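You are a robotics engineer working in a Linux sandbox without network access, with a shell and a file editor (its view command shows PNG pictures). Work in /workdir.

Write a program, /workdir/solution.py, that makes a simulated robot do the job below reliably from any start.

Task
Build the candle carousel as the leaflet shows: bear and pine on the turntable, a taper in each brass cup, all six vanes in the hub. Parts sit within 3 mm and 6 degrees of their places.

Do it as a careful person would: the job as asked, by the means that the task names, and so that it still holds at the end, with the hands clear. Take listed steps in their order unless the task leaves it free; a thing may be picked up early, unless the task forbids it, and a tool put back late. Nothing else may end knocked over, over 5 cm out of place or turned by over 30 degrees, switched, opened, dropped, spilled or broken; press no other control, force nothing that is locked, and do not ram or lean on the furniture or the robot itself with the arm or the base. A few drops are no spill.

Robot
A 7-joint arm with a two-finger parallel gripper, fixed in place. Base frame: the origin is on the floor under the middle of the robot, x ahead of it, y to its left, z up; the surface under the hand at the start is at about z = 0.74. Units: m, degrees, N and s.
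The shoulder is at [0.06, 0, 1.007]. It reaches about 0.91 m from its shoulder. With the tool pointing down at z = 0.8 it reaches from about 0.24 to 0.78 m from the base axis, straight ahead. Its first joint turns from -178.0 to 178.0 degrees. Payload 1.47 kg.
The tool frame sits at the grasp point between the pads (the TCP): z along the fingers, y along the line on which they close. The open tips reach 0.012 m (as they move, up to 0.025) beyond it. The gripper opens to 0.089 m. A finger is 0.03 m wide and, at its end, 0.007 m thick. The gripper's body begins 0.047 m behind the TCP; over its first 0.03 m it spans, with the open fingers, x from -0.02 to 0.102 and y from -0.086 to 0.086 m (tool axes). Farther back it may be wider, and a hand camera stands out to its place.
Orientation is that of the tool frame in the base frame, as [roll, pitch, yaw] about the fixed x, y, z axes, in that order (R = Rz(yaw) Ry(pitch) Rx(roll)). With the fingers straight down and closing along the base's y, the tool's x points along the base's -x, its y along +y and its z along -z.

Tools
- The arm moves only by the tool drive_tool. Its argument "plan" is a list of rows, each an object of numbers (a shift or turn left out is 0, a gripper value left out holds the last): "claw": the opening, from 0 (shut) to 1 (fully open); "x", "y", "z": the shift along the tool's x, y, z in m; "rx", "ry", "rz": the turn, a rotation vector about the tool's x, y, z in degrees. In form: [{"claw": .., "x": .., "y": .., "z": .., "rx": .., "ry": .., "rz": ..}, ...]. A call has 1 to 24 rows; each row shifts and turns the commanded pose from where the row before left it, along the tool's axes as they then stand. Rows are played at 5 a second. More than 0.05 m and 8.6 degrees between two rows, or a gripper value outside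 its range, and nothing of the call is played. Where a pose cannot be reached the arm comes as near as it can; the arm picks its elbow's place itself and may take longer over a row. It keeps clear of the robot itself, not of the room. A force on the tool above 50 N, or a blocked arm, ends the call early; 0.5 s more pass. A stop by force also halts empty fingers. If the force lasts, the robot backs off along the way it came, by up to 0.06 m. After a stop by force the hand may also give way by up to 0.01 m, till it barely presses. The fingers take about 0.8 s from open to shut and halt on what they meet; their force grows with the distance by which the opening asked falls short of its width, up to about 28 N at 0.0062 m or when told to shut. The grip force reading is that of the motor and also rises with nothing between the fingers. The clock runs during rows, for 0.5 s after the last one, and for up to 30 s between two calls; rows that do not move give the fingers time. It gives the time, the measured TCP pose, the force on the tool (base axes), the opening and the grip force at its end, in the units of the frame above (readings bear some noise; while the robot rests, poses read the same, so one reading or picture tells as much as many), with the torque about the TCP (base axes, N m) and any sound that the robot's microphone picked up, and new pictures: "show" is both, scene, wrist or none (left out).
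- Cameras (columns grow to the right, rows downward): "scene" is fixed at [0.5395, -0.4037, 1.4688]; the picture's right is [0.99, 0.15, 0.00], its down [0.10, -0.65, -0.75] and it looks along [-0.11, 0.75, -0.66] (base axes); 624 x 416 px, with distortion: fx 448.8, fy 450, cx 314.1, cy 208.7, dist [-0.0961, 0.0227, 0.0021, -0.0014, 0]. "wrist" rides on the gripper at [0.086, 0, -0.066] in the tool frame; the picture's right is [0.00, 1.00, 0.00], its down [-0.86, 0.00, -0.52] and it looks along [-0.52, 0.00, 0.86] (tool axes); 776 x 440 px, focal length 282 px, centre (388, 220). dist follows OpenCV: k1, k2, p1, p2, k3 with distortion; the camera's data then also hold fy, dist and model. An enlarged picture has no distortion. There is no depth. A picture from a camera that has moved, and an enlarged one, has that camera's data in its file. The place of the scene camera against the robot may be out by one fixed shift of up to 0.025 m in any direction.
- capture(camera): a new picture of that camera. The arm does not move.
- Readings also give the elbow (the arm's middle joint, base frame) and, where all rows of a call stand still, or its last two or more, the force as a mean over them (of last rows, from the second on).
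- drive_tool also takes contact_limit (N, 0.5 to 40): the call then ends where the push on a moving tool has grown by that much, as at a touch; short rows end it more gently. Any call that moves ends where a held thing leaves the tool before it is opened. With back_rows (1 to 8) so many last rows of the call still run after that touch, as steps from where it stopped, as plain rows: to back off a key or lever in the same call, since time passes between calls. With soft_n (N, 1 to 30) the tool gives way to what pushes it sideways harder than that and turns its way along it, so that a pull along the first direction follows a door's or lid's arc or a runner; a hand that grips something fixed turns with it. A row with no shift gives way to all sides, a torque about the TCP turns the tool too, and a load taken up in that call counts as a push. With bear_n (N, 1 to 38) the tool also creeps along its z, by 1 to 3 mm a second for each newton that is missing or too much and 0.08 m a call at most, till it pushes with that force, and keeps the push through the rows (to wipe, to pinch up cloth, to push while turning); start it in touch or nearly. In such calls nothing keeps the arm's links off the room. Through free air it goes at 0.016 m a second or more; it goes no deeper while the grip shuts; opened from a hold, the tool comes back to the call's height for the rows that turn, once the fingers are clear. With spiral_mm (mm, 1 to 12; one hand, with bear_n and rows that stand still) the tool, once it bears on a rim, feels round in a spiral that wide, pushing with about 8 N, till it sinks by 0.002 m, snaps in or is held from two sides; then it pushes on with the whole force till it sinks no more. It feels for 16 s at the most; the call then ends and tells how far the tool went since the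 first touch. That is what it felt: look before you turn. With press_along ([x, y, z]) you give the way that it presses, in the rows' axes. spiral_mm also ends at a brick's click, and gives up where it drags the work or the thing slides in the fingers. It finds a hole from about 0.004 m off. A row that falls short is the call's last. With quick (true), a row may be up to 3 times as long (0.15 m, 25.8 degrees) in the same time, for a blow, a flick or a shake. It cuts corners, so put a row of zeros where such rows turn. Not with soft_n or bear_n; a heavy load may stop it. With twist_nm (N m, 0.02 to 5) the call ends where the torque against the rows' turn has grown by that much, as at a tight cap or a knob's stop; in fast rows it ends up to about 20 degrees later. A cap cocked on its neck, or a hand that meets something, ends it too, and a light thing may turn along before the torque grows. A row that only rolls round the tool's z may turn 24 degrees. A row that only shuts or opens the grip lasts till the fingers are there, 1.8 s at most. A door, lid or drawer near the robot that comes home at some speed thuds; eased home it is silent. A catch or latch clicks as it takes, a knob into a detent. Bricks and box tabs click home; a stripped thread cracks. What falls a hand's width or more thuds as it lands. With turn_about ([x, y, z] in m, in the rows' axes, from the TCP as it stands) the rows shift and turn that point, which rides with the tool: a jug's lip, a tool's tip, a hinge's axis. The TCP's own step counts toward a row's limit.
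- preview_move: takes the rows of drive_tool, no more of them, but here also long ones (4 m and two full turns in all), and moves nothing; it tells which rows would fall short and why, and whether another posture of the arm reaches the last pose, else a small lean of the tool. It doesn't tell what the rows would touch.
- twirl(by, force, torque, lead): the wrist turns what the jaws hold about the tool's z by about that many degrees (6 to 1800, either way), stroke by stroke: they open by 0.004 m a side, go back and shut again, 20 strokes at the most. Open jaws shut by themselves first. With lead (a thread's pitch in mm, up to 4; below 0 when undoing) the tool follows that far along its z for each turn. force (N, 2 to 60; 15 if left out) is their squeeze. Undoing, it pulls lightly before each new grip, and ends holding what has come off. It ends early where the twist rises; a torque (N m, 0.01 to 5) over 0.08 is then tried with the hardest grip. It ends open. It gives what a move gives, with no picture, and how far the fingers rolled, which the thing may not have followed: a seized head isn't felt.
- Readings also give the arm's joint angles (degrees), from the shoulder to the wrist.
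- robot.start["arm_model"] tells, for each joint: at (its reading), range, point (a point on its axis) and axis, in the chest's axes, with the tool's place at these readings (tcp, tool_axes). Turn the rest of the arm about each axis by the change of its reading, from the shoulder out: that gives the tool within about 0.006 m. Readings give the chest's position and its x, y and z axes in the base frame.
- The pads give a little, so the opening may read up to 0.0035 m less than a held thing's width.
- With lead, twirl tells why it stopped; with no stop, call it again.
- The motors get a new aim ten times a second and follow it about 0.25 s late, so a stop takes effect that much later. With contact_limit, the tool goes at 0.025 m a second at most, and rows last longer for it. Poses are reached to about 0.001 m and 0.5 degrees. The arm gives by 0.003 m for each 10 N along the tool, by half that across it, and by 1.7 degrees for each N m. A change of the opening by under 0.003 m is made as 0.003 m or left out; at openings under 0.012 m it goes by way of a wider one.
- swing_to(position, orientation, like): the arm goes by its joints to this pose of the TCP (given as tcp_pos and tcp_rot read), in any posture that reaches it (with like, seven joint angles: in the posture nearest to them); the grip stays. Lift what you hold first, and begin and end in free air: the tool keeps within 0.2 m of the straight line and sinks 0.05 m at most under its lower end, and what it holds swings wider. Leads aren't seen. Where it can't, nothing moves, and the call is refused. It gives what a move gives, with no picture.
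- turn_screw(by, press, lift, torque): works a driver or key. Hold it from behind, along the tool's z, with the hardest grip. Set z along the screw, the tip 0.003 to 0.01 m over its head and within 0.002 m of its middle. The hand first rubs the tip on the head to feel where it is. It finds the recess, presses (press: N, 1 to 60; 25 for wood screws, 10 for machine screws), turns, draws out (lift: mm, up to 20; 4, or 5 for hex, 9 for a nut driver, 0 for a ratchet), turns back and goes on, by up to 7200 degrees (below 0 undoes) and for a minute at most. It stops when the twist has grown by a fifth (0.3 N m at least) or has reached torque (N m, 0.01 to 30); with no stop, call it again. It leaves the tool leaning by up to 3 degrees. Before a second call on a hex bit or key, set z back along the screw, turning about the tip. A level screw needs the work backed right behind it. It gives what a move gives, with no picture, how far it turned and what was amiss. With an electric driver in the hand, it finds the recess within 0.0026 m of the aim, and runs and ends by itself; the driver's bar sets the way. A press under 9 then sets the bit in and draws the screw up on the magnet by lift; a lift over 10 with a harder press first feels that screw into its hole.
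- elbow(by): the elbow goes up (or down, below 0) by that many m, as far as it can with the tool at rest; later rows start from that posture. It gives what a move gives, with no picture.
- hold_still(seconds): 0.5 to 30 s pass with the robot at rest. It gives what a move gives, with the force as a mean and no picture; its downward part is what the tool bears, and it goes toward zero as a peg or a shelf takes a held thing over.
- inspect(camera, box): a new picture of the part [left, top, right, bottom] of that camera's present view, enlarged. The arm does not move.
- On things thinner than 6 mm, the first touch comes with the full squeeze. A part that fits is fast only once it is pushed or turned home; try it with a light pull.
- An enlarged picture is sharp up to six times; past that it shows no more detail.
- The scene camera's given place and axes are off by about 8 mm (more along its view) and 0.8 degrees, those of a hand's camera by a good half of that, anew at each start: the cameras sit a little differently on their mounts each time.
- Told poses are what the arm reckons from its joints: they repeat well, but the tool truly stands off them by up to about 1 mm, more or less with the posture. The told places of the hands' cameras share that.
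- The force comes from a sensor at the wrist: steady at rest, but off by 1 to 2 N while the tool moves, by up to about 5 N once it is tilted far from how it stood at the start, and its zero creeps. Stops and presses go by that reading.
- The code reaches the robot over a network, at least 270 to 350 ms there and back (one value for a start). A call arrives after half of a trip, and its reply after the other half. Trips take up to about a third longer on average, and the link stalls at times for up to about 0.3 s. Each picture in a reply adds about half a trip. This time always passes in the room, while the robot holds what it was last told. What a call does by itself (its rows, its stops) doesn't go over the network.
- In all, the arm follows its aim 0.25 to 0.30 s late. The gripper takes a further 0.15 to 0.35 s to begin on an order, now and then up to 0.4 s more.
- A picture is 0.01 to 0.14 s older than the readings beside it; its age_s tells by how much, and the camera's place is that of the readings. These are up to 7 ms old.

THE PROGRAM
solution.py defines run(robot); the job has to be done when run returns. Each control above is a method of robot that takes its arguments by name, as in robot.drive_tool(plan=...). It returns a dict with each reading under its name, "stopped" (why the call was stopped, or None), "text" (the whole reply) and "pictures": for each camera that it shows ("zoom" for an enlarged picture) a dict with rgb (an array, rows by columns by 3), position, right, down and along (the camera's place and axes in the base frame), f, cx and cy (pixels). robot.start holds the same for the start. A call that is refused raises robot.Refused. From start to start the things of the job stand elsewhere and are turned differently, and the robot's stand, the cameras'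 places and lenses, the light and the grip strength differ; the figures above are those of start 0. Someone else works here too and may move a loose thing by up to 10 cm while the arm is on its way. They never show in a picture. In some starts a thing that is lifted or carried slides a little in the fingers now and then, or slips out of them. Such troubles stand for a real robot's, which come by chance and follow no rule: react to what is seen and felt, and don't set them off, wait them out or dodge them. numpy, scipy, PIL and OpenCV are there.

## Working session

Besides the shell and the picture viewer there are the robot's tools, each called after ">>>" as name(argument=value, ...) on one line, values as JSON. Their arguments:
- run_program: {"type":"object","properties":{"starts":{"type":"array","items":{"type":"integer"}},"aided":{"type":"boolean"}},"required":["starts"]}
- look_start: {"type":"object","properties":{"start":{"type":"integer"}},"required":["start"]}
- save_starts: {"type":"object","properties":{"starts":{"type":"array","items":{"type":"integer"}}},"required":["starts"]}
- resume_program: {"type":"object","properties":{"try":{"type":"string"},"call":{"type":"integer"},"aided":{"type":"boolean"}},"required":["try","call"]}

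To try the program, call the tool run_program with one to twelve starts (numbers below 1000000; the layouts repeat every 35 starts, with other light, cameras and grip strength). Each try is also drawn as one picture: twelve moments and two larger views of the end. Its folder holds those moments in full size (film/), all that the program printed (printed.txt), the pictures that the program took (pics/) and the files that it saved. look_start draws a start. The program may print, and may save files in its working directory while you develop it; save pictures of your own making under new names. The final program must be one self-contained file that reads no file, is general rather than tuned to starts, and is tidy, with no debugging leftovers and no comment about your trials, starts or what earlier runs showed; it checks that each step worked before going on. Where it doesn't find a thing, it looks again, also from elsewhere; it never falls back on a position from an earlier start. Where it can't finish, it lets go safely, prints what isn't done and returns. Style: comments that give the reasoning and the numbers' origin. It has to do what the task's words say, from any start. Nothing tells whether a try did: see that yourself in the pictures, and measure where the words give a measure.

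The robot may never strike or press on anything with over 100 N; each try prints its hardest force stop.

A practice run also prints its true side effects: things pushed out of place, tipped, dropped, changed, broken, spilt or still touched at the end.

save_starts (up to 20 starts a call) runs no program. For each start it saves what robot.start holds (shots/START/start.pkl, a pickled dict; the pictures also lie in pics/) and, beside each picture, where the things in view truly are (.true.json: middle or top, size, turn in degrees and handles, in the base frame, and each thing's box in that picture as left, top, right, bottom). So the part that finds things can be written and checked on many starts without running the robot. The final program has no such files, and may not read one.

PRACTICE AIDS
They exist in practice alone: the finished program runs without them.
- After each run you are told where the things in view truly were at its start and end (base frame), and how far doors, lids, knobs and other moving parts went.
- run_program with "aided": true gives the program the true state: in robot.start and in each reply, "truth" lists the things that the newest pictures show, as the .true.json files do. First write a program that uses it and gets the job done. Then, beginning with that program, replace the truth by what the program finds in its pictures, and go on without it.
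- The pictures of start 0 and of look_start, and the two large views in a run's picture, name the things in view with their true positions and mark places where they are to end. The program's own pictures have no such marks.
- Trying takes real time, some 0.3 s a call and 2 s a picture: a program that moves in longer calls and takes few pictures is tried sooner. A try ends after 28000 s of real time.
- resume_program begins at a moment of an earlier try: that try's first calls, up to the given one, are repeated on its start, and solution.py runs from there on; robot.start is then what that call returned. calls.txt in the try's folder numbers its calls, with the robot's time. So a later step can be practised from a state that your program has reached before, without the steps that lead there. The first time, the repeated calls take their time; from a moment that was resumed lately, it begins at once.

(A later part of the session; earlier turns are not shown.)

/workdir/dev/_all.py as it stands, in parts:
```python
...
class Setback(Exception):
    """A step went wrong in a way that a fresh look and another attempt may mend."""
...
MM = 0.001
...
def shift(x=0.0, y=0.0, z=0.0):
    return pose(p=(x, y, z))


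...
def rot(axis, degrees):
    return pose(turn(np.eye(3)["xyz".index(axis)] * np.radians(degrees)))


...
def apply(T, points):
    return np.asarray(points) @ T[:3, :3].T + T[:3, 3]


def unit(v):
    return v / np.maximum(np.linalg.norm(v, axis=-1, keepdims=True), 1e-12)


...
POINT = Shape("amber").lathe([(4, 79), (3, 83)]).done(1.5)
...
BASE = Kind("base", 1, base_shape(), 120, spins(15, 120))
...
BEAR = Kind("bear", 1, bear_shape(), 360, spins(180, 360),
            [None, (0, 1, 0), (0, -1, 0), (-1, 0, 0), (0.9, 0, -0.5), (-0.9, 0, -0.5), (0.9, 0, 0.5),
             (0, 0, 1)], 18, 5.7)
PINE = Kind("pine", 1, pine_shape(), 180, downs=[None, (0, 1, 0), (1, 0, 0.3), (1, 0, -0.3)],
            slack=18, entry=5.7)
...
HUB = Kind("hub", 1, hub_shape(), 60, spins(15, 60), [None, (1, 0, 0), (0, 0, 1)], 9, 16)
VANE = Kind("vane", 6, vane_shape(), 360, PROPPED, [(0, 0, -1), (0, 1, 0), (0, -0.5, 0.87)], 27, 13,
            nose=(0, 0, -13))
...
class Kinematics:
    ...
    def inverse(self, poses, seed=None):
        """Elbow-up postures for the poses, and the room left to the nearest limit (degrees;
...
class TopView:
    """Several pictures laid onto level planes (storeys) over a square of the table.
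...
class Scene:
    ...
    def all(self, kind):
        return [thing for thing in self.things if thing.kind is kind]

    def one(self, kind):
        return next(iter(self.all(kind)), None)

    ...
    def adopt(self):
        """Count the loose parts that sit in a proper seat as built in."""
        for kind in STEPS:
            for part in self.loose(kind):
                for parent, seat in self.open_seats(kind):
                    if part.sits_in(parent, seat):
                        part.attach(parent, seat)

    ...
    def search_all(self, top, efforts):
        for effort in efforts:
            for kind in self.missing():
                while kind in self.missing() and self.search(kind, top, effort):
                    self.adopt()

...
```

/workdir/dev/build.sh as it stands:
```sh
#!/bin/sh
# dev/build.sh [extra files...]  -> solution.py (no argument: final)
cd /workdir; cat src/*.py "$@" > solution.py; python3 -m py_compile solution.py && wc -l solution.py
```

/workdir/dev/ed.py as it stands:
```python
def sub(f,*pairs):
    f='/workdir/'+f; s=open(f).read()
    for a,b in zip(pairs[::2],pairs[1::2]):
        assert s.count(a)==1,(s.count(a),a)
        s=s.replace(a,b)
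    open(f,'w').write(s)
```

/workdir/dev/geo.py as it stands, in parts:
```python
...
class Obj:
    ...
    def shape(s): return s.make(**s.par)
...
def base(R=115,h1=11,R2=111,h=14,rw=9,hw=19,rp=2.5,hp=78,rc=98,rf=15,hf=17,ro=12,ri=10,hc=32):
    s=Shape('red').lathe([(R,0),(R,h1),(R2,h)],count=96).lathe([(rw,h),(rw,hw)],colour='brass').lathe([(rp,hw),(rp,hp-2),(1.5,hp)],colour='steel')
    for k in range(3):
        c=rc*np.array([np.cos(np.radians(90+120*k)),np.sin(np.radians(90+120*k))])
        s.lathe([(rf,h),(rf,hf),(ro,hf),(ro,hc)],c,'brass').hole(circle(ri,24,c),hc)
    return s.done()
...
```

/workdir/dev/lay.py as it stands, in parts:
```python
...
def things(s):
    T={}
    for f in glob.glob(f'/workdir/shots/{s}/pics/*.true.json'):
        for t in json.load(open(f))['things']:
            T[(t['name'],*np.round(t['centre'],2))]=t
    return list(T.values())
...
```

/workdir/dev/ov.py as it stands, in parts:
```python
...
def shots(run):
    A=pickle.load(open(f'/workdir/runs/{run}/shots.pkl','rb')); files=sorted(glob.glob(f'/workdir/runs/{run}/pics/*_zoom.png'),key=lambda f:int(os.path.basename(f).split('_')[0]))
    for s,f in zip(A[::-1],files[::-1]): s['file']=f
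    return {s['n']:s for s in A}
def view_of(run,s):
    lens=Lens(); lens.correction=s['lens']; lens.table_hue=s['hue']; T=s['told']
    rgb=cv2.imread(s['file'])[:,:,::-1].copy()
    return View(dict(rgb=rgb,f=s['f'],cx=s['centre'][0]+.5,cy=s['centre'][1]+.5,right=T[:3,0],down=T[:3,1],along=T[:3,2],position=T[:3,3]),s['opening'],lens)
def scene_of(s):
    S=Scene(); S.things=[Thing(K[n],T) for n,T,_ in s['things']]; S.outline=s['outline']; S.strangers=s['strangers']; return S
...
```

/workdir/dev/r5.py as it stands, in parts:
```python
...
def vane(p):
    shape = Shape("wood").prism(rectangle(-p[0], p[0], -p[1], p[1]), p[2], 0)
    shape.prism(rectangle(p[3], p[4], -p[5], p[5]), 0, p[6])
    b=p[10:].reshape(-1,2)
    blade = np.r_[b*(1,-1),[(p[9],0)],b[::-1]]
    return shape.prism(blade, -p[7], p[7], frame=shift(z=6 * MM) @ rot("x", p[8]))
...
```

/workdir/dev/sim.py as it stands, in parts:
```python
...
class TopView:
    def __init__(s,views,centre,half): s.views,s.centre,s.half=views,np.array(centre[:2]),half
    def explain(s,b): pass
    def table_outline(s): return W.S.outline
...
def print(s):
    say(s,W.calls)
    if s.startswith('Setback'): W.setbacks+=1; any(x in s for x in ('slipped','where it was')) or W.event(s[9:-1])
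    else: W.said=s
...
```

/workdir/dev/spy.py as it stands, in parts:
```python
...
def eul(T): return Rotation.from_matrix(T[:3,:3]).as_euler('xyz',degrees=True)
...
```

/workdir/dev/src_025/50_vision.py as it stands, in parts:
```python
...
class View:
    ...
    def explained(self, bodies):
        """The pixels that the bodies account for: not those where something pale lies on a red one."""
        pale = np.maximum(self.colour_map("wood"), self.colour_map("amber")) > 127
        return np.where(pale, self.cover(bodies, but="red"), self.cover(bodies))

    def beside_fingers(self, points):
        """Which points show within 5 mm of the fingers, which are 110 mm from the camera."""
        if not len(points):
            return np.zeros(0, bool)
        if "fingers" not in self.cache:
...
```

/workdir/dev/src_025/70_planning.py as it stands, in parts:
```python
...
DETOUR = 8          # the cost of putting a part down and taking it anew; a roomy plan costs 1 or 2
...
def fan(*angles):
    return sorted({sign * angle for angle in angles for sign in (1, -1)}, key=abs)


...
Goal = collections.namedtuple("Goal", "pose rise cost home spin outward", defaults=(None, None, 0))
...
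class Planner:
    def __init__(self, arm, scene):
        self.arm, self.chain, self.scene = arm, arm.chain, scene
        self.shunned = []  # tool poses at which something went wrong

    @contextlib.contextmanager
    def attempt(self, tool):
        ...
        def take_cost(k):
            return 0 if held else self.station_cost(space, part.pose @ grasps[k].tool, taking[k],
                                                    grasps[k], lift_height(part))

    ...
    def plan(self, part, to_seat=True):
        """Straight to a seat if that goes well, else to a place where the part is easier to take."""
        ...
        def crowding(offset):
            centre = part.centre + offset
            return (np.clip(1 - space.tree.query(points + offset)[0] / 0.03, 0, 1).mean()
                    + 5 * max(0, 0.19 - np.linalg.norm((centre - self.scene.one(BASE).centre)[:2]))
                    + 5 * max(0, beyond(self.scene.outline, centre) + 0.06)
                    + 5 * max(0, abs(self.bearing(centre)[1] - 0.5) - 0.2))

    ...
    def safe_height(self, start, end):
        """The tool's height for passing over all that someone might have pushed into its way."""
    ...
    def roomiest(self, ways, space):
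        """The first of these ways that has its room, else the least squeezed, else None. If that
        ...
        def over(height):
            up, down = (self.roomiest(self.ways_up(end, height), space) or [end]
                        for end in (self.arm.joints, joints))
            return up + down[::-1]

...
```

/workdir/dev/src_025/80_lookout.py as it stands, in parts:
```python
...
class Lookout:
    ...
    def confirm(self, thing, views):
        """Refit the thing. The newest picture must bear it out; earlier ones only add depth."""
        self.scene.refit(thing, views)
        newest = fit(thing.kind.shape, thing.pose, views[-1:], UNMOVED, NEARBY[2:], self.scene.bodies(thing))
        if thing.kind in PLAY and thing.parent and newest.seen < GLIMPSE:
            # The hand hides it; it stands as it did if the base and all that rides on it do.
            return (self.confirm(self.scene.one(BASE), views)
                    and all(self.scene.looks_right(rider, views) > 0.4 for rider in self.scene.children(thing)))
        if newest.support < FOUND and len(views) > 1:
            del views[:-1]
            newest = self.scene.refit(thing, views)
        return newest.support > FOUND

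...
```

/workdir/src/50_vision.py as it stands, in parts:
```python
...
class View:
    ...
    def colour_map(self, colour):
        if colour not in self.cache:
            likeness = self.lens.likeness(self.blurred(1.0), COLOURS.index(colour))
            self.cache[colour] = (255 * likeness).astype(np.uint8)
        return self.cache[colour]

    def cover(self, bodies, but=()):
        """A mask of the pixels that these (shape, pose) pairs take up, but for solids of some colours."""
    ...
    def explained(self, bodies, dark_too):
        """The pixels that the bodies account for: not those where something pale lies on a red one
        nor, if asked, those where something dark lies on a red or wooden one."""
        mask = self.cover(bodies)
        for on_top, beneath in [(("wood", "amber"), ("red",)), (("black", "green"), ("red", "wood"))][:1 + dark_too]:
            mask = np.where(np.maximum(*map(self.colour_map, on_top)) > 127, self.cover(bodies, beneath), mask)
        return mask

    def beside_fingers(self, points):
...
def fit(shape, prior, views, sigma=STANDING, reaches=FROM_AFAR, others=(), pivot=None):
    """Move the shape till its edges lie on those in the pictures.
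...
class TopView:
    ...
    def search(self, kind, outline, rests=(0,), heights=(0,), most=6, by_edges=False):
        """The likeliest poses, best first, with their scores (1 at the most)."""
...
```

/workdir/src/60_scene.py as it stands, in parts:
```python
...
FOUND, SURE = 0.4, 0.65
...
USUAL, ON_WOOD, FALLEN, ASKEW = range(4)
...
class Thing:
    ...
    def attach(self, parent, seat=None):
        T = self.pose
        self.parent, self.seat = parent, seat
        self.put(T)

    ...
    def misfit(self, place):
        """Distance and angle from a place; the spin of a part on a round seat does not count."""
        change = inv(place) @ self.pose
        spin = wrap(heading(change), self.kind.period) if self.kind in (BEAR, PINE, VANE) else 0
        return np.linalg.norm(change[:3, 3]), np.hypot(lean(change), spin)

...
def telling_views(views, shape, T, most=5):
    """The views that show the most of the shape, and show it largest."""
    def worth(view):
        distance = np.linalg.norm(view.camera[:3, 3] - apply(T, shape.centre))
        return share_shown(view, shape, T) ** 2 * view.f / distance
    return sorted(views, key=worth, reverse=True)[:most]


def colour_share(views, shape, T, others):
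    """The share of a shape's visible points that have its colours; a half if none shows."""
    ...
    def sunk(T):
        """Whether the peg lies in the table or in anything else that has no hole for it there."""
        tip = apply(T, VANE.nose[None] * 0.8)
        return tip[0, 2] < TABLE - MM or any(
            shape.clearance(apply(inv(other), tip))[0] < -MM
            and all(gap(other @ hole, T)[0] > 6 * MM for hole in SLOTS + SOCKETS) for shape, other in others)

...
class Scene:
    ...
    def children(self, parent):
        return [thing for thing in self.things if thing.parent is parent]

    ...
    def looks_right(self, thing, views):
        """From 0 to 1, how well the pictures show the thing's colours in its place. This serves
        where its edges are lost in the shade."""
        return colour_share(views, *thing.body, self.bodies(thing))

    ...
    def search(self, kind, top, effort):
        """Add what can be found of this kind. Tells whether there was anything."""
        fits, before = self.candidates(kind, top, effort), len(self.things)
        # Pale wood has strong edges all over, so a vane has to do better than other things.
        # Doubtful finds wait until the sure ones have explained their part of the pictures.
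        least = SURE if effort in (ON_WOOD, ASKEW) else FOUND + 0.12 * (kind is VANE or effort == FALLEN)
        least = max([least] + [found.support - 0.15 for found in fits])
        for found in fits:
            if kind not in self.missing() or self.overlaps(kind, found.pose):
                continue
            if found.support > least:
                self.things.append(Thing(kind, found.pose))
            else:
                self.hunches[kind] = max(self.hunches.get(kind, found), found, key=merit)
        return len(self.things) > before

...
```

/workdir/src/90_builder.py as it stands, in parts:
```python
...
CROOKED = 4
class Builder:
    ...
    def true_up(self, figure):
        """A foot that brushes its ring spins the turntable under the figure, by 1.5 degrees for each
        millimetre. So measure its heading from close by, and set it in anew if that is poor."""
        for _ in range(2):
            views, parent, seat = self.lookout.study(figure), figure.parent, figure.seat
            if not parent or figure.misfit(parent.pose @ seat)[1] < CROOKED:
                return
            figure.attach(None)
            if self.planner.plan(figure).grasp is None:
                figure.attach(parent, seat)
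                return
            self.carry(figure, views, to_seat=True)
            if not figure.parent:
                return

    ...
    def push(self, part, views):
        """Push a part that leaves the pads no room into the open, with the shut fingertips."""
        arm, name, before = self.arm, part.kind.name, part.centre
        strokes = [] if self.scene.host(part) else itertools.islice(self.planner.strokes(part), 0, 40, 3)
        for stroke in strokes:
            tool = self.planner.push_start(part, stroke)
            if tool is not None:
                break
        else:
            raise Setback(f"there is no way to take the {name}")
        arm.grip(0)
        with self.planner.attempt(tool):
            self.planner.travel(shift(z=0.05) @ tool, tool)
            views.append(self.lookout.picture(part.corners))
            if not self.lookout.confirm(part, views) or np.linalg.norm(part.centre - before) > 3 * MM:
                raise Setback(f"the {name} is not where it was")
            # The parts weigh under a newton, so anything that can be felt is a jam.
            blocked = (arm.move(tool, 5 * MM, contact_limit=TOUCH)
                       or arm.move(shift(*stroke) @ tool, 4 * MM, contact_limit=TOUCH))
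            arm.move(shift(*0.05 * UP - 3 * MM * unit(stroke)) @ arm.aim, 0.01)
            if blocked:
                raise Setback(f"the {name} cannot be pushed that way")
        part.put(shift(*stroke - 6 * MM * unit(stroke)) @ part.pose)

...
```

View /workdir/dev/v.jpg

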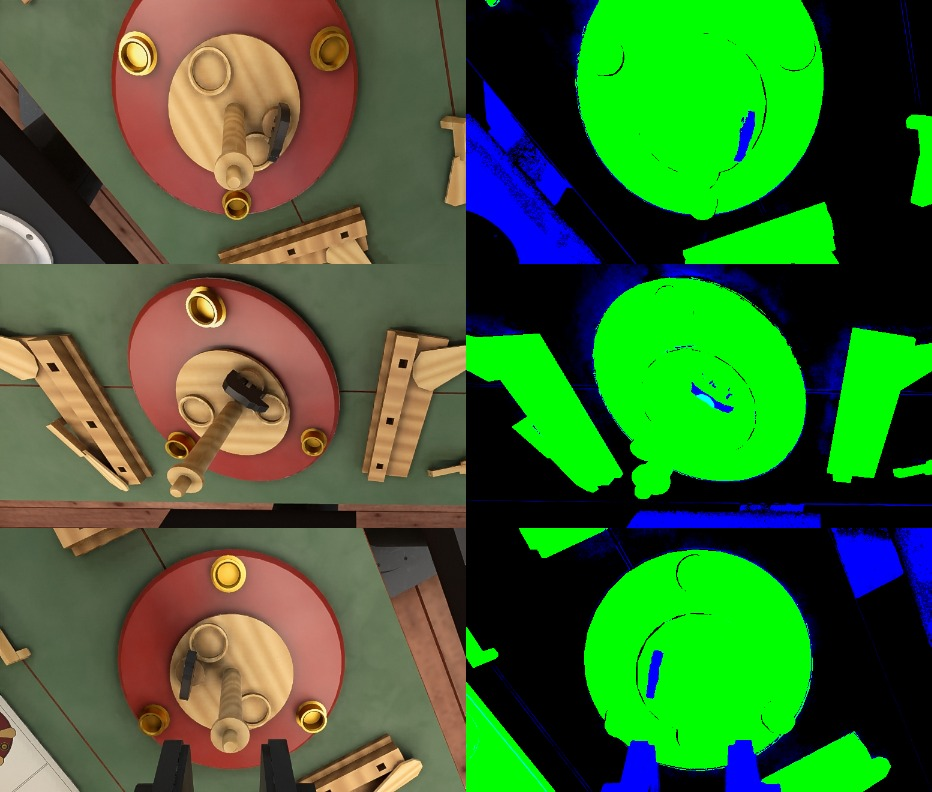

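```bash
cd /workdir; dev/py - <<'EOF'
from ed import sub
sub('src/90_builder.py',
'''            if not parent or figure.misfit(parent.pose @ seat)[1] < CROOKED:
                return
            figure.attach(None)
            if self.planner.plan(figure).grasp is None:
''','''            if parent and figure.misfit(parent.pose @ seat)[1] < CROOKED:
                return
            figure.attach(None)
            if self.planner.plan(figure).grasp is None:
''')
sub('src/60_scene.py',
'''        # Pale wood has strong edges all over, so a vane has to do better than other things.
        # Doubtful finds wait until the sure ones have explained their part of the pictures.
        least = SURE if effort in (ON_WOOD, ASKEW) else FOUND + 0.12 * (kind is VANE or effort == FALLEN)
''','''        # Pale wood has strong edges all over, so a vane has to do better than other things, and so
        # has a wider search; but a dark figure seldom gets as far as sure.
        least = FOUND + 0.11 * (kind is VANE or effort != USUAL)
        if effort == ASKEW or (effort == ON_WOOD and kind not in (BEAR, PINE)):
            least = SURE
        # Doubtful finds wait until the sure ones have explained their part of the pictures.
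''')
EOF
sed -i 's/least = FOUND + 0.11 \* (kind is VANE or effort != USUAL)/least = FOUND + 0.12 * (kind is VANE or effort != USUAL)/' src/60_scene.py
n=$(grep -n 'STEP pine t 543' runs/026_start245/log.txt | cut -d: -f1); sed -n "$n,$((n+45))p" runs/026_start245/log.txt | sed -e 's/  */ /g' | cut -c1-200 | grep -v swing; grep -n 'cannot be pushed' -B3 runs/026_start245/log.txt | sed -e 's/  */ /g' | cut -c1-230 | tail -10; sed -n '/    def strokes/,/    def view_point/p' src/70_planning.py | tail -32
```

```text
STEP pine t 543.8 call 316
 plan pine cost inf 3.6s
 plan pine cost inf 2.9s
 study pine [280.7, 345.2, 788.1] [124.3, 55.5, -32.4]
 #320 inspect [0, 0, 776, 440]
 #321 inspect [147, 90, 379, 221]
 #325 inspect [0, 0, 776, 440]
 #326 inspect [434, 133, 583, 218]
 refit pine s0.66 seen3.4/4 moved [-0.1 -0.2 0.3] 2.6deg TRUTH d[ 0.4 -0. 0.4] yaw 3 tilt 109/109 0.1s
 refit base s0.64 seen2.3/4 moved [-0.2 0.5 0.1] 0.1deg TRUTH d[ 0.4 -0. 0.5] yaw 0 tilt 0/0 1.2s
 refit vane holder s0.76 seen1.5/4 moved [-0.2 0.6 0.1] 0.0deg TRUTH d[ 0. -0.8 0.1] yaw -0 tilt 0/0 0.1s
 plan pine cost inf 3.1s
 #327 drive t590.7 n2 [0.2793, 0.231, 0.8519] [180.0, -30.0, 150.0] w0.0 F[-0.8, -0.3, -1.4] q[31, -7, 0, 146, 30, 60, -139] ''
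 #332 inspect [246, 1, 607, 206]
 refit pine s0.59 seen4.3/5 moved [ 0. -0. 0.1] 0.8deg TRUTH d[ 0.4 -0.1 0.6] yaw 2 tilt 109/109 0.3s
 #333 drive t600.5 n12 [0.2849, 0.3702, 0.8039] [-164.3, 12.8, -128.2] w0.0 F[-0.6, 0.1, -1.1] q[61, 7, 2, 142, -41, 28, -131] ''
 #334 drive t602.5 n22 [0.2767, 0.3584, 0.8052] [-164.4, 13.1, -128.3] w0.0 F[-0.3, -0.3, -1.1] q[61, 4, 2, 145, -42, 28, -130] ''
 #335 drive t604.7 n7 [0.2774, 0.3612, 0.8545] [-164.6, 12.6, -128.3] w0.0 F[-0.3, -0.2, -1.3] q[61, -3, 4, 144, -32, 35, -139] ''
PRINT Setback: the pine cannot be pushed that way. t 604.7 call 335
 #338 drive t609.4 n2 [0.2929, 0.3851, 1.1] [179.9, 0.0, 178.8] w0.02 F[-0.4, -0.4, -0.9] q[60, -5, -2, 101, 0, 84, -120] ''
SURVEY t 609.4
 #340 inspect [0, 0, 776, 440]
 #342 inspect [0, 0, 776, 440]
 #344 inspect [0, 0, 776, 440]
 #346 inspect [0, 0, 776, 440]
 #348 inspect [0, 0, 776, 440]
 #350 inspect [0, 0, 776, 440]
--
619- #378 drive t685.8 n11 [0.2887, 0.3628, 0.8058] [-149.3, 27.2, 142.5] w0.0 F[-0.1, -0.2, -1.3] q[68, 34, -2, 99, -14, 84, -63] ''
620- #379 drive t687.5 n21 [0.2817, 0.3558, 0.806] [-149.2, 27.2, 142.6] w0.0 F[-0.2, -0.3, -1.4] q[68, 33, -2, 102, -14, 83, -62] ''
621- #380 drive t689.7 n7 [0.2837, 0.3583, 0.856] [-149.4, 27.1, 142.5] w0.0 F[-0.1, -0.4, -1.5] q[68, 28, -1, 100, -14, 90, -64] ''
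622:PRINT Setback: the pine cannot be pushed that way. t 689.7 call 380
--
698- #426 drive t775.8 n12 [0.2868, 0.3581, 0.8054] [-151.7, 29.5, 137.6] w0.0 F[-0.4, -0.1, -1.4] q[67, 33, -1, 101, -15, 84, -57] ''
699- #427 drive t777.5 n21 [0.2801, 0.3525, 0.8058] [-151.8, 29.5, 137.6] w0.0 F[-0.4, -0.2, -1.8] q[67, 32, -1, 103, -15, 83, -57] ''
700- #428 drive t779.7 n7 [0.2823, 0.3541, 0.8556] [-151.8, 29.5, 137.6] w0.0 F[-0.4, 0.0, -1.5] q[67, 27, 0, 101, -15, 89, -58] ''
701:PRINT Setback: the pine cannot be pushed that way. t 779.7 call 428
            T = leaning @ rot("z", np.degrees(np.arctan2(ahead[1], ahead[0]))) @ spin @ DOWNWARD
            tips = apply(T, box_corners(boxes[:1]).reshape(-1, 3))
            lowest = tips[tips[:, 2] < tips[:, 2].min() + 2 * MM].mean(0)
            tools.append(shift(*np.r_[middle, points[:, 2].min() + height * MM] - lowest) @ T)
            # Low down and with a flat side of the tips, the push is least likely to tip or turn it.
            awkward.append(lean(leaning) / 20 + height / 10 + abs(wrap(heading(spin), 90)) / 45)

        @functools.lru_cache(None)
        def backed(index):
            """The pose drawn back till it is 5 mm clear of the part, if it meets the part at all."""
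            poses = [shift(*-back * ahead) @ tools[index] for back in np.arange(0.12, 0, -3 * MM)]
            rooms = np.array([box_clearance(boxes[:3], apply(inv(T), points)).min() for T in poses])
            near = np.argmax(rooms < 5 * MM)
            return poses[near - 1] if near and rooms[near:near + 5].min() < -MM else None

        def extra(index):
            if backed(index) is None:
                return np.inf
            way = [shift(*share * stroke + up * UP) @ backed(index) for share, up
                   in ((0, 0), (0.25, 0), (0.5, 0), (0.75, 0), (1, 0), (0, 0.025), (0, 0.05), (1, 0.05))]
            room = min(space.for_hand(T, 0) for T in way)
            if room < MM:
                return np.inf
            postures, reach = self.reach(way, way[0])
            if space.for_points(self.chain.link_spheres(postures).reshape(-1, 3), 0.06) < 0.01:
                return np.inf
            return tightness(room) / 2 + posture_cost(postures, reach).max()

        index, _ = cheapest(self.postures(np.array(tools))[1] + awkward, extra, len(tools))
        return None if index is None else backed(index)

    def view_point(self, points, things, distance, earlier, turned=False):
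```

```bash
cd /workdir; sed -n '/    def strokes/,/    def push_start/p' src/70_planning.py | tail -16; sed -n '/    def view_point/,$p' src/70_planning.py
```

```text
            return max(0, *(-shape.clearance(apply(inv(T), points + offset)).min()
                            for shape, T in self.scene.bodies(part)))

        def cost(offset):
            # A round part that lies would roll away from a push across its axis.
            rolling = abs(np.cross(part.pose[:3, 2], unit(offset))[2]) * (part.kind in (TAPER, HUB))
            return crowding(offset) + np.linalg.norm(offset) + rolling

        offsets = [offset for length in (0.03, 0.055, 0.08) for offset in level(circle(length, 72), 0)]
        present, leeway = crowding(0), depth(0) + 1.5 * MM
        for offset in sorted(offsets, key=cost):
            if crowding(offset) < present and all(depth(share * offset) < leeway
                                                  for share in (1, 0.75, 0.5, 0.3, 0.15)):
                yield offset

    def push_start(self, part, stroke):
    def view_point(self, points, things, distance, earlier, turned=False):
        """A tool pose from which the camera sees the points (of these things) from
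        a new side or, with turned, with the hand turned anew."""
        centre, tools, sights = (points.min(0) + points.max(0)) / 2, [], []
        rays = unit(np.array([(0, 0, 1), (0, -0.4, 1), (0.45, -0.2, 1), (-0.45, -0.2, 1)]))
        for yaw, tilt, ray, back in itertools.product(range(-150, 151, 30), (-10, 10, 30, 50), rays,
                                                      (distance, distance + 0.08)):
            T = pointing_down(self.bearing(centre)[0] + yaw, tilt)
            sights.append((T @ MOUNT)[:3, :3] @ ray)
            tools.append(shift(*(centre - back * sights[-1] - (T @ MOUNT)[:3, 3])) @ T)
        tools, sights = np.array(tools), np.array(sights)
        joints, costs = self.postures(tools)
        costs += 0.3 * np.abs(joints - self.arm.joints).max(1) + 2.5 * (1 + sights[:, 2])
        costs[1::2] += 1
        for view in earlier:
            apart = np.arccos(np.clip(sights @ unit(centre - view.camera[:3, 3]), -1, 1))
            costs += 3 * np.clip(1 - apart / np.radians(40), 0, 1)
            costs += 4 * turned * np.clip(tools[:, :3, 0] @ view.tool[:3, 0], 0, 1)
        space, bodies, load = Space(self.scene).swept, self.scene.bodies(*things), self.arm.load
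        probes, hand = some(points, 30), hand_shape(round(self.arm.opening / MM))

        def extra(index):
            tool = tools[index]
            if self.room_at(space, joints[index:index + 1])[0] < 0.035:
                return np.inf
            own = [(hand, tool)] + ([(load.kind.shape, tool @ load.local)] if load else [])
            return 4 * hidden(probes, (tool @ MOUNT)[:3, 3], bodies + own).mean()

        index, _ = cheapest(costs, extra, 300)
        if index is None:
            raise Setback("there is no place to look from")
        return tools[index]

    def room_at(self, space, joints):
        """The room for hand, forearm and load in each posture."""
        rooms, load = [], self.arm.load
        for tool, links in zip(self.chain.forward(joints)[0], self.chain.link_spheres(joints)):
            rooms.append(min(space.for_hand(tool, self.arm.opening), space.for_points(links, 0.06)))
            if load:
                points = apply(tool @ load.local, some(load.kind.shape.cloud, 300))
                rooms[-1] = min(rooms[-1], space.for_points(points))
        return np.array(rooms)

    def above(self, joints, height, aside=(0, 0)):
        """A posture with the tool shifted aside and raised to that height, if it is lower: nearly so
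        where the reach allows that, else by leaning the whole arm back at the shoulder."""
        tool = shift(*aside) @ self.chain.forward(joints[None])[0][0]
        if height < tool[2, 3] + 0.01:
            return []
        outward = unit((tool[:3, 3] - self.chain.shoulder) * (1, 1, 0))
        found, room = self.chain.inverse([shift(*(out * outward + (height - tool[2, 3]) * UP)) @ tool
                                          for out in (0, -0.03, 0.03, -0.06, 0.06)], joints)
        leaning = np.tile(joints, (60, 1))
        leaning[:, 1] = np.linspace(joints[1], self.chain.limits[1, 0], 60)
        leaning = leaning[self.chain.forward(leaning)[0][:, 2, 3] > height]
        return [*found[room > 1], *leaning][:1]

    def safe_height(self, start, end):
        """The tool's height for passing over all that someone might have pushed into its way."""
        track, load = self.chain.forward(np.linspace(start, end, 12))[0], self.arm.load
        own = box_corners(hand_boxes(self.arm.opening)).reshape(-1, 3)
        own = np.r_[own, apply(load.local, load.kind.shape.corners)] if load else own
        # Within 0.2 m of the track: 0.1 for the push and 0.1 for the hand.
        near = cKDTree(track[:, :2, 3])
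        tops = [thing.corners[:, 2].max() for thing in self.scene.things
                if thing.kind is not LEAFLET and near.query(thing.corners[:, :2])[0].min() < 0.2]
        return max(tops, default=TABLE) - (track[:, 2, :3] @ own.T).min() + 0.025

    def squeeze(self, way, space):
        """From 0 where a way keeps the room wanted, 30 mm and less near its ends, to 1 where it
        keeps only half of that."""
        steps = np.vstack([way[0]] + [np.linspace(a, b, 2 + int((np.abs(b - a) * SWEEP).max() / 0.02))[1:]
                                      for a, b in zip(way, way[1:])])
        track, rooms = self.chain.forward(steps)[0][:, :3, 3], self.room_at(space, steps)
        away, ends = np.linalg.norm(track[:, None] - track[[0, -1]], axis=2), rooms[[0, -1]]
        wanted = np.minimum((ends - 0.3 * np.abs(ends) + 0.1 * away).min(1), 0.03)
        return max(0, ((wanted - rooms) / (np.maximum(wanted / 2, 0) + MM)).max())

    def roomiest(self, ways, space):
        """The first of these ways that has its room, else the least squeezed, else None. If that
        can be, it also keeps clear of wherever the hub's vanes may spin."""
        best, least = None, np.inf
        for way in ways:
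            squeeze = self.squeeze(way, space)
            if squeeze < 1 and space.swept is not space:
                squeeze = (squeeze + min(self.squeeze(way, space.swept), 1)) / 2
            if squeeze < min(least, 1):
                best, least = way, squeeze
            if least < 0.05:
                break
        return best

    def ways_up(self, joints, height):
        """Ways from a posture to that height: straight up, or first aside from under the carousel."""
        tool, edges = self.chain.forward(joints[None])[0][0], self.scene.outline
        # A part that slips bounces by about half of its fall, so it rises to 0.15 m within the table.
        too_near = np.clip(edges @ (*tool[:2, 3], 1) + 0.15, 0, 0.12) if self.arm.load else np.zeros(4)
        if too_near.any():
            yield [joints, *self.above(joints, height, -too_near @ edges[:, :2])]
        yield [joints, *self.above(joints, height)]
        for base in self.scene.all(BASE):
            away = unit((tool[:3, 3] - base.centre) * (1, 1, 0))
            steps, room = self.chain.inverse([shift(*apply(rot("z", angle), length * away)) @ tool
                                              for length in (0.05, 0.1, 0.15) for angle in fan(0, 55)], joints)
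            yield from ([joints, step, *self.above(step, height)] for step in steps[room > 1])

    def route(self, joints):
        """Postures to swing through: the lowest way up, over and down that is safe. Low, since a part
        that slips falls least."""
        space = Space(self.scene)

        def over(height):
            up, down = (self.roomiest(self.ways_up(end, height), space) or [end]
                        for end in (self.arm.joints, joints))
            return up + down[::-1]

        heights = self.safe_height(self.arm.joints, joints) + np.array([0, 0.05, 0.1, 0.16, 0.24, -0.06, -0.12])
        way = self.roomiest(map(over, heights), space)
        if way is None:
            raise Setback("there is no free way for the arm")
        return [q for a, b in zip(way, way[1:]) for q in self.chain.swings(a, b)]

    def reach(self, tools, station=None):
        """Postures for tool poses and their room; near a station, in the posture planned for it."""
        return self.chain.inverse(tools, None if station is None else self.chain.inverse(station)[0])

    def travel(self, goal, station=None):
        (joints,), (room,) = self.reach(goal, station)
        if room < 0:
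            raise Setback("the place is out of reach")
        for q in self.route(joints)[:-1]:
            self.arm.swing(self.chain.forward(q[None])[0][0], q)
        self.arm.swing(goal, joints)
```

```bash
cd /workdir; dev/py - <<'EOF'
from ed import sub
sub('src/70_planning.py',
'''        self.shunned = []  # tool poses at which something went wrong
''','''        self.shunned = []  # tool poses at which something went wrong
        self.jams = []     # (place, direction) of pushes that were blocked
''',
'''            return crowding(offset) + np.linalg.norm(offset) + rolling
''','''            jammed = sum(np.linalg.norm(place - part.centre) < 0.02 and direction @ unit(offset) > 0.8
                         for place, direction in self.jams)
            return crowding(offset) + np.linalg.norm(offset) + rolling + jammed
''')
sub('src/90_builder.py',
'''            if blocked:
                raise Setback(f"the {name} cannot''','''            if blocked:
                self.planner.jams.append((before, unit(stroke)))
                raise Setback(f"the {name} cannot''')
EOF
cat src/*.py | awk 'length>110 {n++} END {print n}'; cat src/*.py | awk 'length>115' | wc -l;  (OMP_NUM_THREADS=1 dev/py reg.py 020_start143 020_start144 020_start145 020_start146 020_start147 020_start149 020_start163 020_start165 026_start249 > /tmp/reg1.txt 2>&1 &) ; OMP_NUM_THREADS=1 dev/py - <<'EOF'
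from ov import *
def scene_full(s):
    S=scene_of(s); S.adopt(); return S
run='026_start249'; A=shots(run)
for ns in ((318,321,325),(289,291,294)):
    S=scene_full(A[ns[-1]]); S.things=[t for t in S.things if t.kind is not BEAR]; V=[view_of(run,A[n]) for n in ns]
    top=TopView(V,S.one(BASE).centre,.2); S.search_all(top,(USUAL,ON_WOOD,FALLEN,ASKEW)); b=S.one(BEAR); print(b and (b.centre*1e3,eul(b.pose)))
EOF
sleep 200; cat /tmp/reg1.txt
```

```text
13
2
(array([434.1, -18.2, 795.7]), array([  -0.1,    0.4, -130.9]))
(array([434.7, -18.4, 796. ]), array([   0.6,   -0. , -130.5]))
020_start143 18 18 lost [] new [] strangers 0 0 hunch [] 19s
020_start144 17 17 lost [] new [] strangers 53 53 hunch [('vane', np.float64(0.43))] 37s
020_start145 18 18 lost [] new [] strangers 0 0 hunch [] 19s
020_start146 18 18 lost [] new [] strangers 0 0 hunch [] 16s
020_start147 17 17 lost [] new [] strangers 0 0 hunch [('vane', np.float64(0.44))] 33s
020_start149 17 17 lost [] new [] strangers 0 0 hunch [('vane', np.float64(0.36))] 40s
```

```bash
cd /workdir; cat /tmp/reg1.txt | tail -3; awk 'length>110 {print FILENAME":"FNR": "$0}' src/*.py; cat src/*.py > /tmp/all.py; python3 -m pyflakes /tmp/all.py 2>&1 | head; python3 - <<'EOF'
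import ast,re,collections
s=open('/tmp/all.py').read(); t=ast.parse(s)
names=set()
for n in ast.walk(t):
    if isinstance(n,(ast.FunctionDef,ast.ClassDef)): names.add(n.name)
    if isinstance(n,ast.Attribute) and isinstance(n.ctx,ast.Store): names.add(n.attr)
for n in t.body:
    if isinstance(n,ast.Assign):
        for x in ast.walk(n.targets[0]):
            if isinstance(x,ast.Name): names.add(x.id)
words=collections.Counter(re.findall(r'\w+',re.sub(r'#.*','',s)))
print([n for n in names if words[n]<2])
EOF
```

```text
020_start147 17 17 lost [] new [] strangers 0 0 hunch [('vane', np.float64(0.44))] 33s
020_start149 17 17 lost [] new [] strangers 0 0 hunch [('vane', np.float64(0.36))] 40s
020_start163 16 16 lost [] new [] strangers 44 44 hunch [('vane', np.float64(0.41))] 44s
src/50_vision.py:116:         for on_top, beneath in [(("wood", "amber"), ("red",)), (("black", "green"), ("red", "wood"))][:1 + dark_too]:
src/50_vision.py:117:             mask = np.where(np.maximum(*map(self.colour_map, on_top)) > 127, self.cover(bodies, beneath), mask)
src/60_scene.py:136:                    * (fit(marks, rival.pose, [view], reaches=(), others=hiding).support - 0.3) for view in views)
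src/60_scene.py:141:     same, *turned = (fit(kind.shape, found.pose @ doubt, views, sigma, others=others) for doubt in kind.doubts)
src/60_scene.py:158:         sign = -0.1 * sunk(rival.pose) if kind is VANE else 0.2 * colour_share(views, POINT, rival.pose, others)
src/60_scene.py:296:             return np.mean([colour_share(views, VANE.shape, T @ vane.local, []) for vane in self.children(hub)])
src/60_scene.py:320:         guesses = [base.pose for base in self.all(BASE)] + [T for _, T in top.search(BASE, self.outline, most=3)]
src/70_planning.py:162:             ways.append((2 * DETOUR * kind.flips[side] + angle / 15 + drop / (3 * MM) + 2 * (1 + upward), side,
src/70_planning.py:309:         tried = (k for k in np.argsort(promise) if promise[k] < np.inf and not (most and take_cost(k) == np.inf))
src/70_planning.py:409:         return [Goal(frame @ T, 0.05, cost + spot_cost) for cost, side, T in ways for frame, spot_cost in spots(side)]
src/70_planning.py:583:                                               for length in (0.05, 0.1, 0.15) for angle in fan(0, 55)], joints)
src/70_planning.py:596:         heights = self.safe_height(self.arm.joints, joints) + np.array([0, 0.05, 0.1, 0.16, 0.24, -0.06, -0.12])
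src/80_lookout.py:166:                     and all(self.scene.looks_right(rider, views) > 0.4 for rider in self.scene.children(thing)))
python3.13: No module named pyflakes
[]
```

```bash
cd /workdir; sed -n 160,165p src/70_planning.py; dev/py - <<'EOF'
from ed import sub
sub('src/50_vision.py',
'''        mask = self.cover(bodies)
        for on_top, beneath in [(("wood", "amber"), ("red",)), (("black", "green"), ("red", "wood"))][:1 + dark_too]:
            mask = np.where(np.maximum(*map(self.colour_map, on_top)) > 127, self.cover(bodies, beneath), mask)
        return mask
''','''        pale = np.maximum(self.colour_map("wood"), self.colour_map("amber")) > 127
        mask = np.where(pale, self.cover(bodies, but=["red"]), self.cover(bodies))
        if dark_too:
            dark = np.maximum(self.colour_map("black"), self.colour_map("green")) > 127
            mask = np.where(dark, self.cover(bodies, but=["red", "wood"]), mask)
        return mask
''')
sub('src/60_scene.py',
'''                   * (fit(marks, rival.pose, [view], reaches=(), others=hiding).support - 0.3) for view in views)
''','''                   * (fit(marks, rival.pose, [view], reaches=(), others=hiding).support - 0.3)
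                   for view in views)
''',
'''    same, *turned = (fit(kind.shape, found.pose @ doubt, views, sigma, others=others) for doubt in kind.doubts)
''','''    same, *turned = (fit(kind.shape, found.pose @ spin, views, sigma, others=others) for spin in kind.doubts)
''',
'''        sign = -0.1 * sunk(rival.pose) if kind is VANE else 0.2 * colour_share(views, POINT, rival.pose, others)
''','''        sign = (-0.1 * sunk(rival.pose) if kind is VANE
                else 0.2 * colour_share(views, POINT, rival.pose, others))
''',
'''            return np.mean([colour_share(views, VANE.shape, T @ vane.local, []) for vane in self.children(hub)])

        views = telling_views(views, HUB.shape, hub.pose, 3)
''','''            return np.mean([colour_share(views, VANE.shape, T @ vane.local, []) for vane in vanes])

        views, vanes = telling_views(views, HUB.shape, hub.pose, 3), self.children(hub)
''',
'''        guesses = [base.pose for base in self.all(BASE)] + [T for _, T in top.search(BASE, self.outline, most=3)]
''','''        guesses = [base.pose for base in self.all(BASE)]
        guesses += [T for _, T in top.search(BASE, self.outline, most=3)]
''')
sub('src/70_planning.py',
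'''        tried = (k for k in np.argsort(promise) if promise[k] < np.inf and not (most and take_cost(k) == np.inf))
''','''        tried = (k for k in np.argsort(promise)
                 if promise[k] < np.inf and not (most and take_cost(k) == np.inf))
''',
'''        return [Goal(frame @ T, 0.05, cost + spot_cost) for cost, side, T in ways for frame, spot_cost in spots(side)]
''','''        return [Goal(frame @ T, 0.05, cost + spot_cost)
                for cost, side, T in ways for frame, spot_cost in spots(side)]
''',
'''            steps, room = self.chain.inverse([shift(*apply(rot("z", angle), length * away)) @ tool
                                              for length in (0.05, 0.1, 0.15) for angle in fan(0, 55)], joints)
''','''            aside = [shift(*apply(rot("z", angle), length * away)) @ tool
                     for length in (0.05, 0.1, 0.15) for angle in fan(0, 55)]
            steps, room = self.chain.inverse(aside, joints)
''',
'''        heights = self.safe_height(self.arm.joints, joints) + np.array([0, 0.05, 0.1, 0.16, 0.24, -0.06, -0.12])
        way = self.roomiest(map(over, heights), space)
''','''        safe = self.safe_height(self.arm.joints, joints)
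        way = self.roomiest((over(safe + more) for more in (0, 0.05, 0.1, 0.16, 0.24, -0.06, -0.12)), space)
''')
sub('src/80_lookout.py',
'''            return (self.confirm(self.scene.one(BASE), views)
                    and all(self.scene.looks_right(rider, views) > 0.4 for rider in self.scene.children(thing)))
''','''            riders = self.scene.children(thing)
            return (self.confirm(self.scene.one(BASE), views)
                    and all(self.scene.looks_right(rider, views) > 0.4 for rider in riders))
''')
EOF
```

```text
        drop = max(0, lowest - apply(T, hand)[:, 2].min() + 3 * MM)
        if drop < 12 * MM:
            ways.append((2 * DETOUR * kind.flips[side] + angle / 15 + drop / (3 * MM) + 2 * (1 + upward), side,
                         shift(*-apply(T, kind.shape.centre)[:2], drop - lowest) @ T))
    return sorted(ways, key=lambda way: way[0])[:2]
```

```bash
cd /workdir; dev/py - <<'EOF'
from ed import sub
sub('src/70_planning.py',
'''            ways.append((2 * DETOUR * kind.flips[side] + angle / 15 + drop / (3 * MM) + 2 * (1 + upward), side,
                         shift(*-apply(T, kind.shape.centre)[:2], drop - lowest) @ T))
''','''            cost = 2 * DETOUR * kind.flips[side] + angle / 15 + drop / (3 * MM) + 2 * (1 + upward)
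            ways.append((cost, side, shift(*-apply(T, kind.shape.centre)[:2], drop - lowest) @ T))
''')
EOF
sed -n 138,160p src/70_planning.py; awk 'length>110' src/*.py; timeout 500 env OMP_NUM_THREADS=1 dev/py sim.py 4 2>&1 | tail -5; dev/build.sh dev/spy.py; rm -rf dev/src_027; cp -r src dev/src_027
```

```text
def tightness(room):
    """The cost of having so little room; under 1 mm is too little."""
    return 6 * max(0, 1 - room / (6 * MM)) ** 2 if room >= MM else np.inf


def over_table(grasps, T):
    """For a part at T: the grasps that leave the hand room above the table, and what that costs."""
    lows = [apply(T @ grasp.tool, box_corners(padded_boxes(opened(grasp))))[..., 2].min() for grasp in grasps]
    return [(grasp, tightness(low - TABLE)) for grasp, low in zip(grasps, lows) if low - TABLE >= MM]


def landings(kind, grasp):
    """The best ways to set a part so held on a level surface: (cost, side, pose over the origin).

    Its usual side is best. To keep the hand off the surface, the part may be let go leaning
    so far that it still falls onto that side, or from up to 12 mm."""
    hand, ways = apply(grasp.tool, box_corners(padded_boxes(opened(grasp))).reshape(-1, 3)), []
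    for (side, rest), angle in itertools.product(enumerate(kind.rests), range(0, kind.slack + 1, 9)):
        T = pose(turn(unit(np.cross((rest @ grasp.tool)[:3, 2], -UP)) * np.radians(angle))) @ rest
        lowest, upward = (apply(T, kind.shape.corners)[:, 2].min(), (T @ grasp.tool)[2, 2])
        drop = max(0, lowest - apply(T, hand)[:, 2].min() + 3 * MM)
    for T, sigma in self.guesses(kind, top, effort):
  File "/workdir/dev/_all.py", line 1594, in guesses
    top.explain(self.bodies(), dark_too=kind in (BEAR, PINE))
TypeError: TopView.explain() got an unexpected keyword argument 'dark_too'
 calls26 pics11 relays0 mv0 sl0 sb0 q2:-7 0s
2917 solution.py
```

```bash
cd /workdir; grep -n 'explain' dev/sim.py; sed -i 's/def explain(s,b)/def explain(s,b,dark_too=False)/; s/def explain(self,b)/def explain(self,b,dark_too=False)/' dev/sim.py; grep -n 'explain\|^def fit\|share_shown' dev/sim.py
```

```text
129:    def explain(s,b): pass
118:def fit(shape,prior,views,sigma=STANDING,reaches=FROM_AFAR,others=(),pivot=None):
129:    def explain(s,b,dark_too=False): pass
136:Scene.left_its_place=lambda s,t,v:twin(t.kind,t.pose)[0]>.015 and share_shown(v,*t.body)>.5
```

```bash
cd /workdir; sed -n 105,128p dev/sim.py | cut -c1-220; timeout 560 env OMP_NUM_THREADS=1 dev/py sim.py 4 2>&1 | tail -5
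```

```text
                        elif abs(roll)<10: width=(8.05+abs(roll)*.05)*MM
                    w.S.things.remove(t); t.parent,t.local,w.load=w,inv(hold),t; break
        w.width=width
    def inspect(w,camera='wrist',box=None):
        w.calls+=1; w.pics+=1; C=w.pose@MOUNT; k=776/(box[2]-box[0]); assert box[0]>=0 and box[1]>=0 and box[2]<=776 and box[3]<=440
        return {'pictures':{'zoom':dict(rgb=np.zeros((440,776,3),np.uint8),f=282*k,cx=(388-box[0])*k,cy=(220-box[1])*k,right=C[:3,0],down=C[:3,1],along=C[:3,2],position=C[:3,3])}}
    def truths(w,kind): return w.S.all(kind)+([w.load] if w.load and w.load.kind is kind else [])
def twin(kind,T):
    best=None
    for t in W.truths(kind):
        x=Thing(kind,T); x.turn_least(t.pose); d=np.linalg.norm(apply(x.pose,kind.shape.corners)-apply(T,kind.shape.corners),axis=1).mean()
        if best is None or d<best[0]: best=d,x.pose
    return best
def fit(shape,prior,views,sigma=STANDING,reaches=FROM_AFAR,others=(),pivot=None):
    d,T=twin(KIND_OF[id(shape)],prior); seen=0
    for v in views:
        e=Edges.__new__(Edges); e.view=v; e.sample(shape,prior,others,100); seen+=e.share*(len(e.points)>=3)
    if not seen: return Fit(prior,0.,0.)
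    if d>2*max(reaches)*MM: return Fit(prior,.2,seen)
    return Fit(nudge(T,np.r_[W.rng.normal(0,.2*MM,3),np.radians(W.rng.normal(0,np.minimum(.2,.2*np.array(sigma[3:]))))]),.78,seen)
def colour_share(views,shape,T,others):
    P=apply(T,some(shape.core,80)); return .1+.8*np.any([shape.clearance(apply(inv(t.pose),P))<3*MM for t in W.truths(KIND_OF[id(shape)])],0).mean()
class TopView:
    def __init__(s,views,centre,half): s.views,s.centre,s.half=views,np.array(centre[:2]),half
    * (fit(marks, rival.pose, [view], reaches=(), others=hiding).support - 0.3)
  File "/workdir/dev/sim.py", line 119, in fit
    d,T=twin(KIND_OF[id(shape)],prior); seen=0
KeyError: 140553906181904
 calls54 pics22 relays0 mv0 sl0 sb0 q2:-31 4s
```

```bash
cd /workdir; sed -i 's/^def colour_share(views,shape,T,others):/def best_heading(kind,found,views,others,sigma): return found if found.support>SURE else max(found,best_fit(kind,found.pose,views,others,sigma),key=merit)\n&/' dev/sim.py; timeout 560 env OMP_NUM_THREADS=1 dev/py sim.py 4 2>&1 | tail -5; dev/build.sh dev/spy.py
```

```text
    * (fit(marks, rival.pose, [view], reaches=(), others=hiding).support - 0.3)
  File "/workdir/dev/sim.py", line 119, in fit
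    d,T=twin(KIND_OF[id(shape)],prior); seen=0
KeyError: 139996789364496
 calls54 pics22 relays0 mv0 sl0 sb0 q2:-31 4s
2917 solution.py
```

```bash
cd /workdir; grep -n 'best_heading' dev/sim.py; sed -n 1,6p dev/sim.py | cut -c1-200; sed -n 129,145p dev/sim.py | cut -c1-200
```

```text
125:def best_heading(kind,found,views,others,sigma): return found if found.support>SURE else max(found,best_fit(kind,found.pose,views,others,sigma),key=merit)
# offline kinematic simulator with truth-fed vision: sim.py [-v] [-t trouble] layouts...
from lib import *
import traceback, builtins, warnings; warnings.simplefilter('ignore')
K={k.name:k for k in KINDS}; KIND_OF={id(k.shape):k for k in KINDS}
SCENES=pickle.load(open('/workdir/dev/scenes.pkl','rb')); VERBOSE='-v' in sys.argv
def ps(T): return f"{(T[:3,3]*1e3).round(0).tolist()} {eul(T).round(0).tolist()}"
    def __init__(s,views,centre,half): s.views,s.centre,s.half=views,np.array(centre[:2]),half
    def explain(s,b,dark_too=False): pass
    def table_outline(s): return W.S.outline
    def strangers(s,o,h): return np.zeros((0,3))
    def search(s,kind,*a,**k): return [(1,t.pose) for t in W.S.all(kind) if abs(t.centre[:2]-s.centre).max()<s.half]
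def calibrate(lens,shape,T,*a): return T
Lens.learn_hue=lambda s,v:None
View.beside_fingers=lambda s,p:np.zeros(len(p),bool)
Scene.left_its_place=lambda s,t,v:twin(t.kind,t.pose)[0]>.015 and share_shown(v,*t.body)>.5
def trace(cls,name,after):
    f=getattr(cls,name)
    def g(self,*a,**k): t0=time.process_time(); r=f(self,*a,**k); after(self,r,time.process_time()-t0,*a,**k); return r
    setattr(cls,name,g)
trace(Planner,'plan',lambda s,P,dt,part,*a,**k:say(f"   plan{'*'*(part is s.arm.load)} {part.kind.name} {ps(part.pose)} cost {P.cost:.1f} {dt:.0f}s",*(() if P.grasp is None else (ps(P.grasp.tool),'sea
trace(Lookout,'check_hold',lambda s,r,dt,v:W.load and twin(W.load.kind,s.arm.load.pose)[0]>1.5*MM and say('   hold off',twin(W.load.kind,s.arm.load.pose)[0],ps(s.arm.load.pose),ps(W.load.pose)))
trace(Arm,'settle',lambda s,r,dt,g:say('   settle',(s.pose-g)[:3,3]*1e3,(s.load.pose-W.load.pose)[:3,3]*1e3,ps(W.B.scene.one(TURNTABLE).pose) if W.B.scene.one(TURNTABLE) else '',ps(s.load.pose)))
trace(Builder,'advance',lambda s,r,dt,k:say(k.name,'built' if r else 'NOT built',W.calls))
```

```bash
cd /workdir; grep -n 'lib\.\|vars(lib)\|setattr(lib' dev/sim.py | cut -c1-200
```

```text
151:for _n in ('fit','colour_share','TopView','calibrate','print'): setattr(lib,_n,globals()[_n])
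```

```bash
cd /workdir; sed -i "s/for _n in ('fit','colour_share'/for _n in ('fit','best_heading','colour_share'/" dev/sim.py; timeout 560 env OMP_NUM_THREADS=1 dev/py sim.py 4 2>&1 | tail -5; dev/build.sh dev/spy.py
```

```text
4 OK calls501 pics171 relays1 mv0 sl0 sb0 q2:-31 108s
2917 solution.py
```

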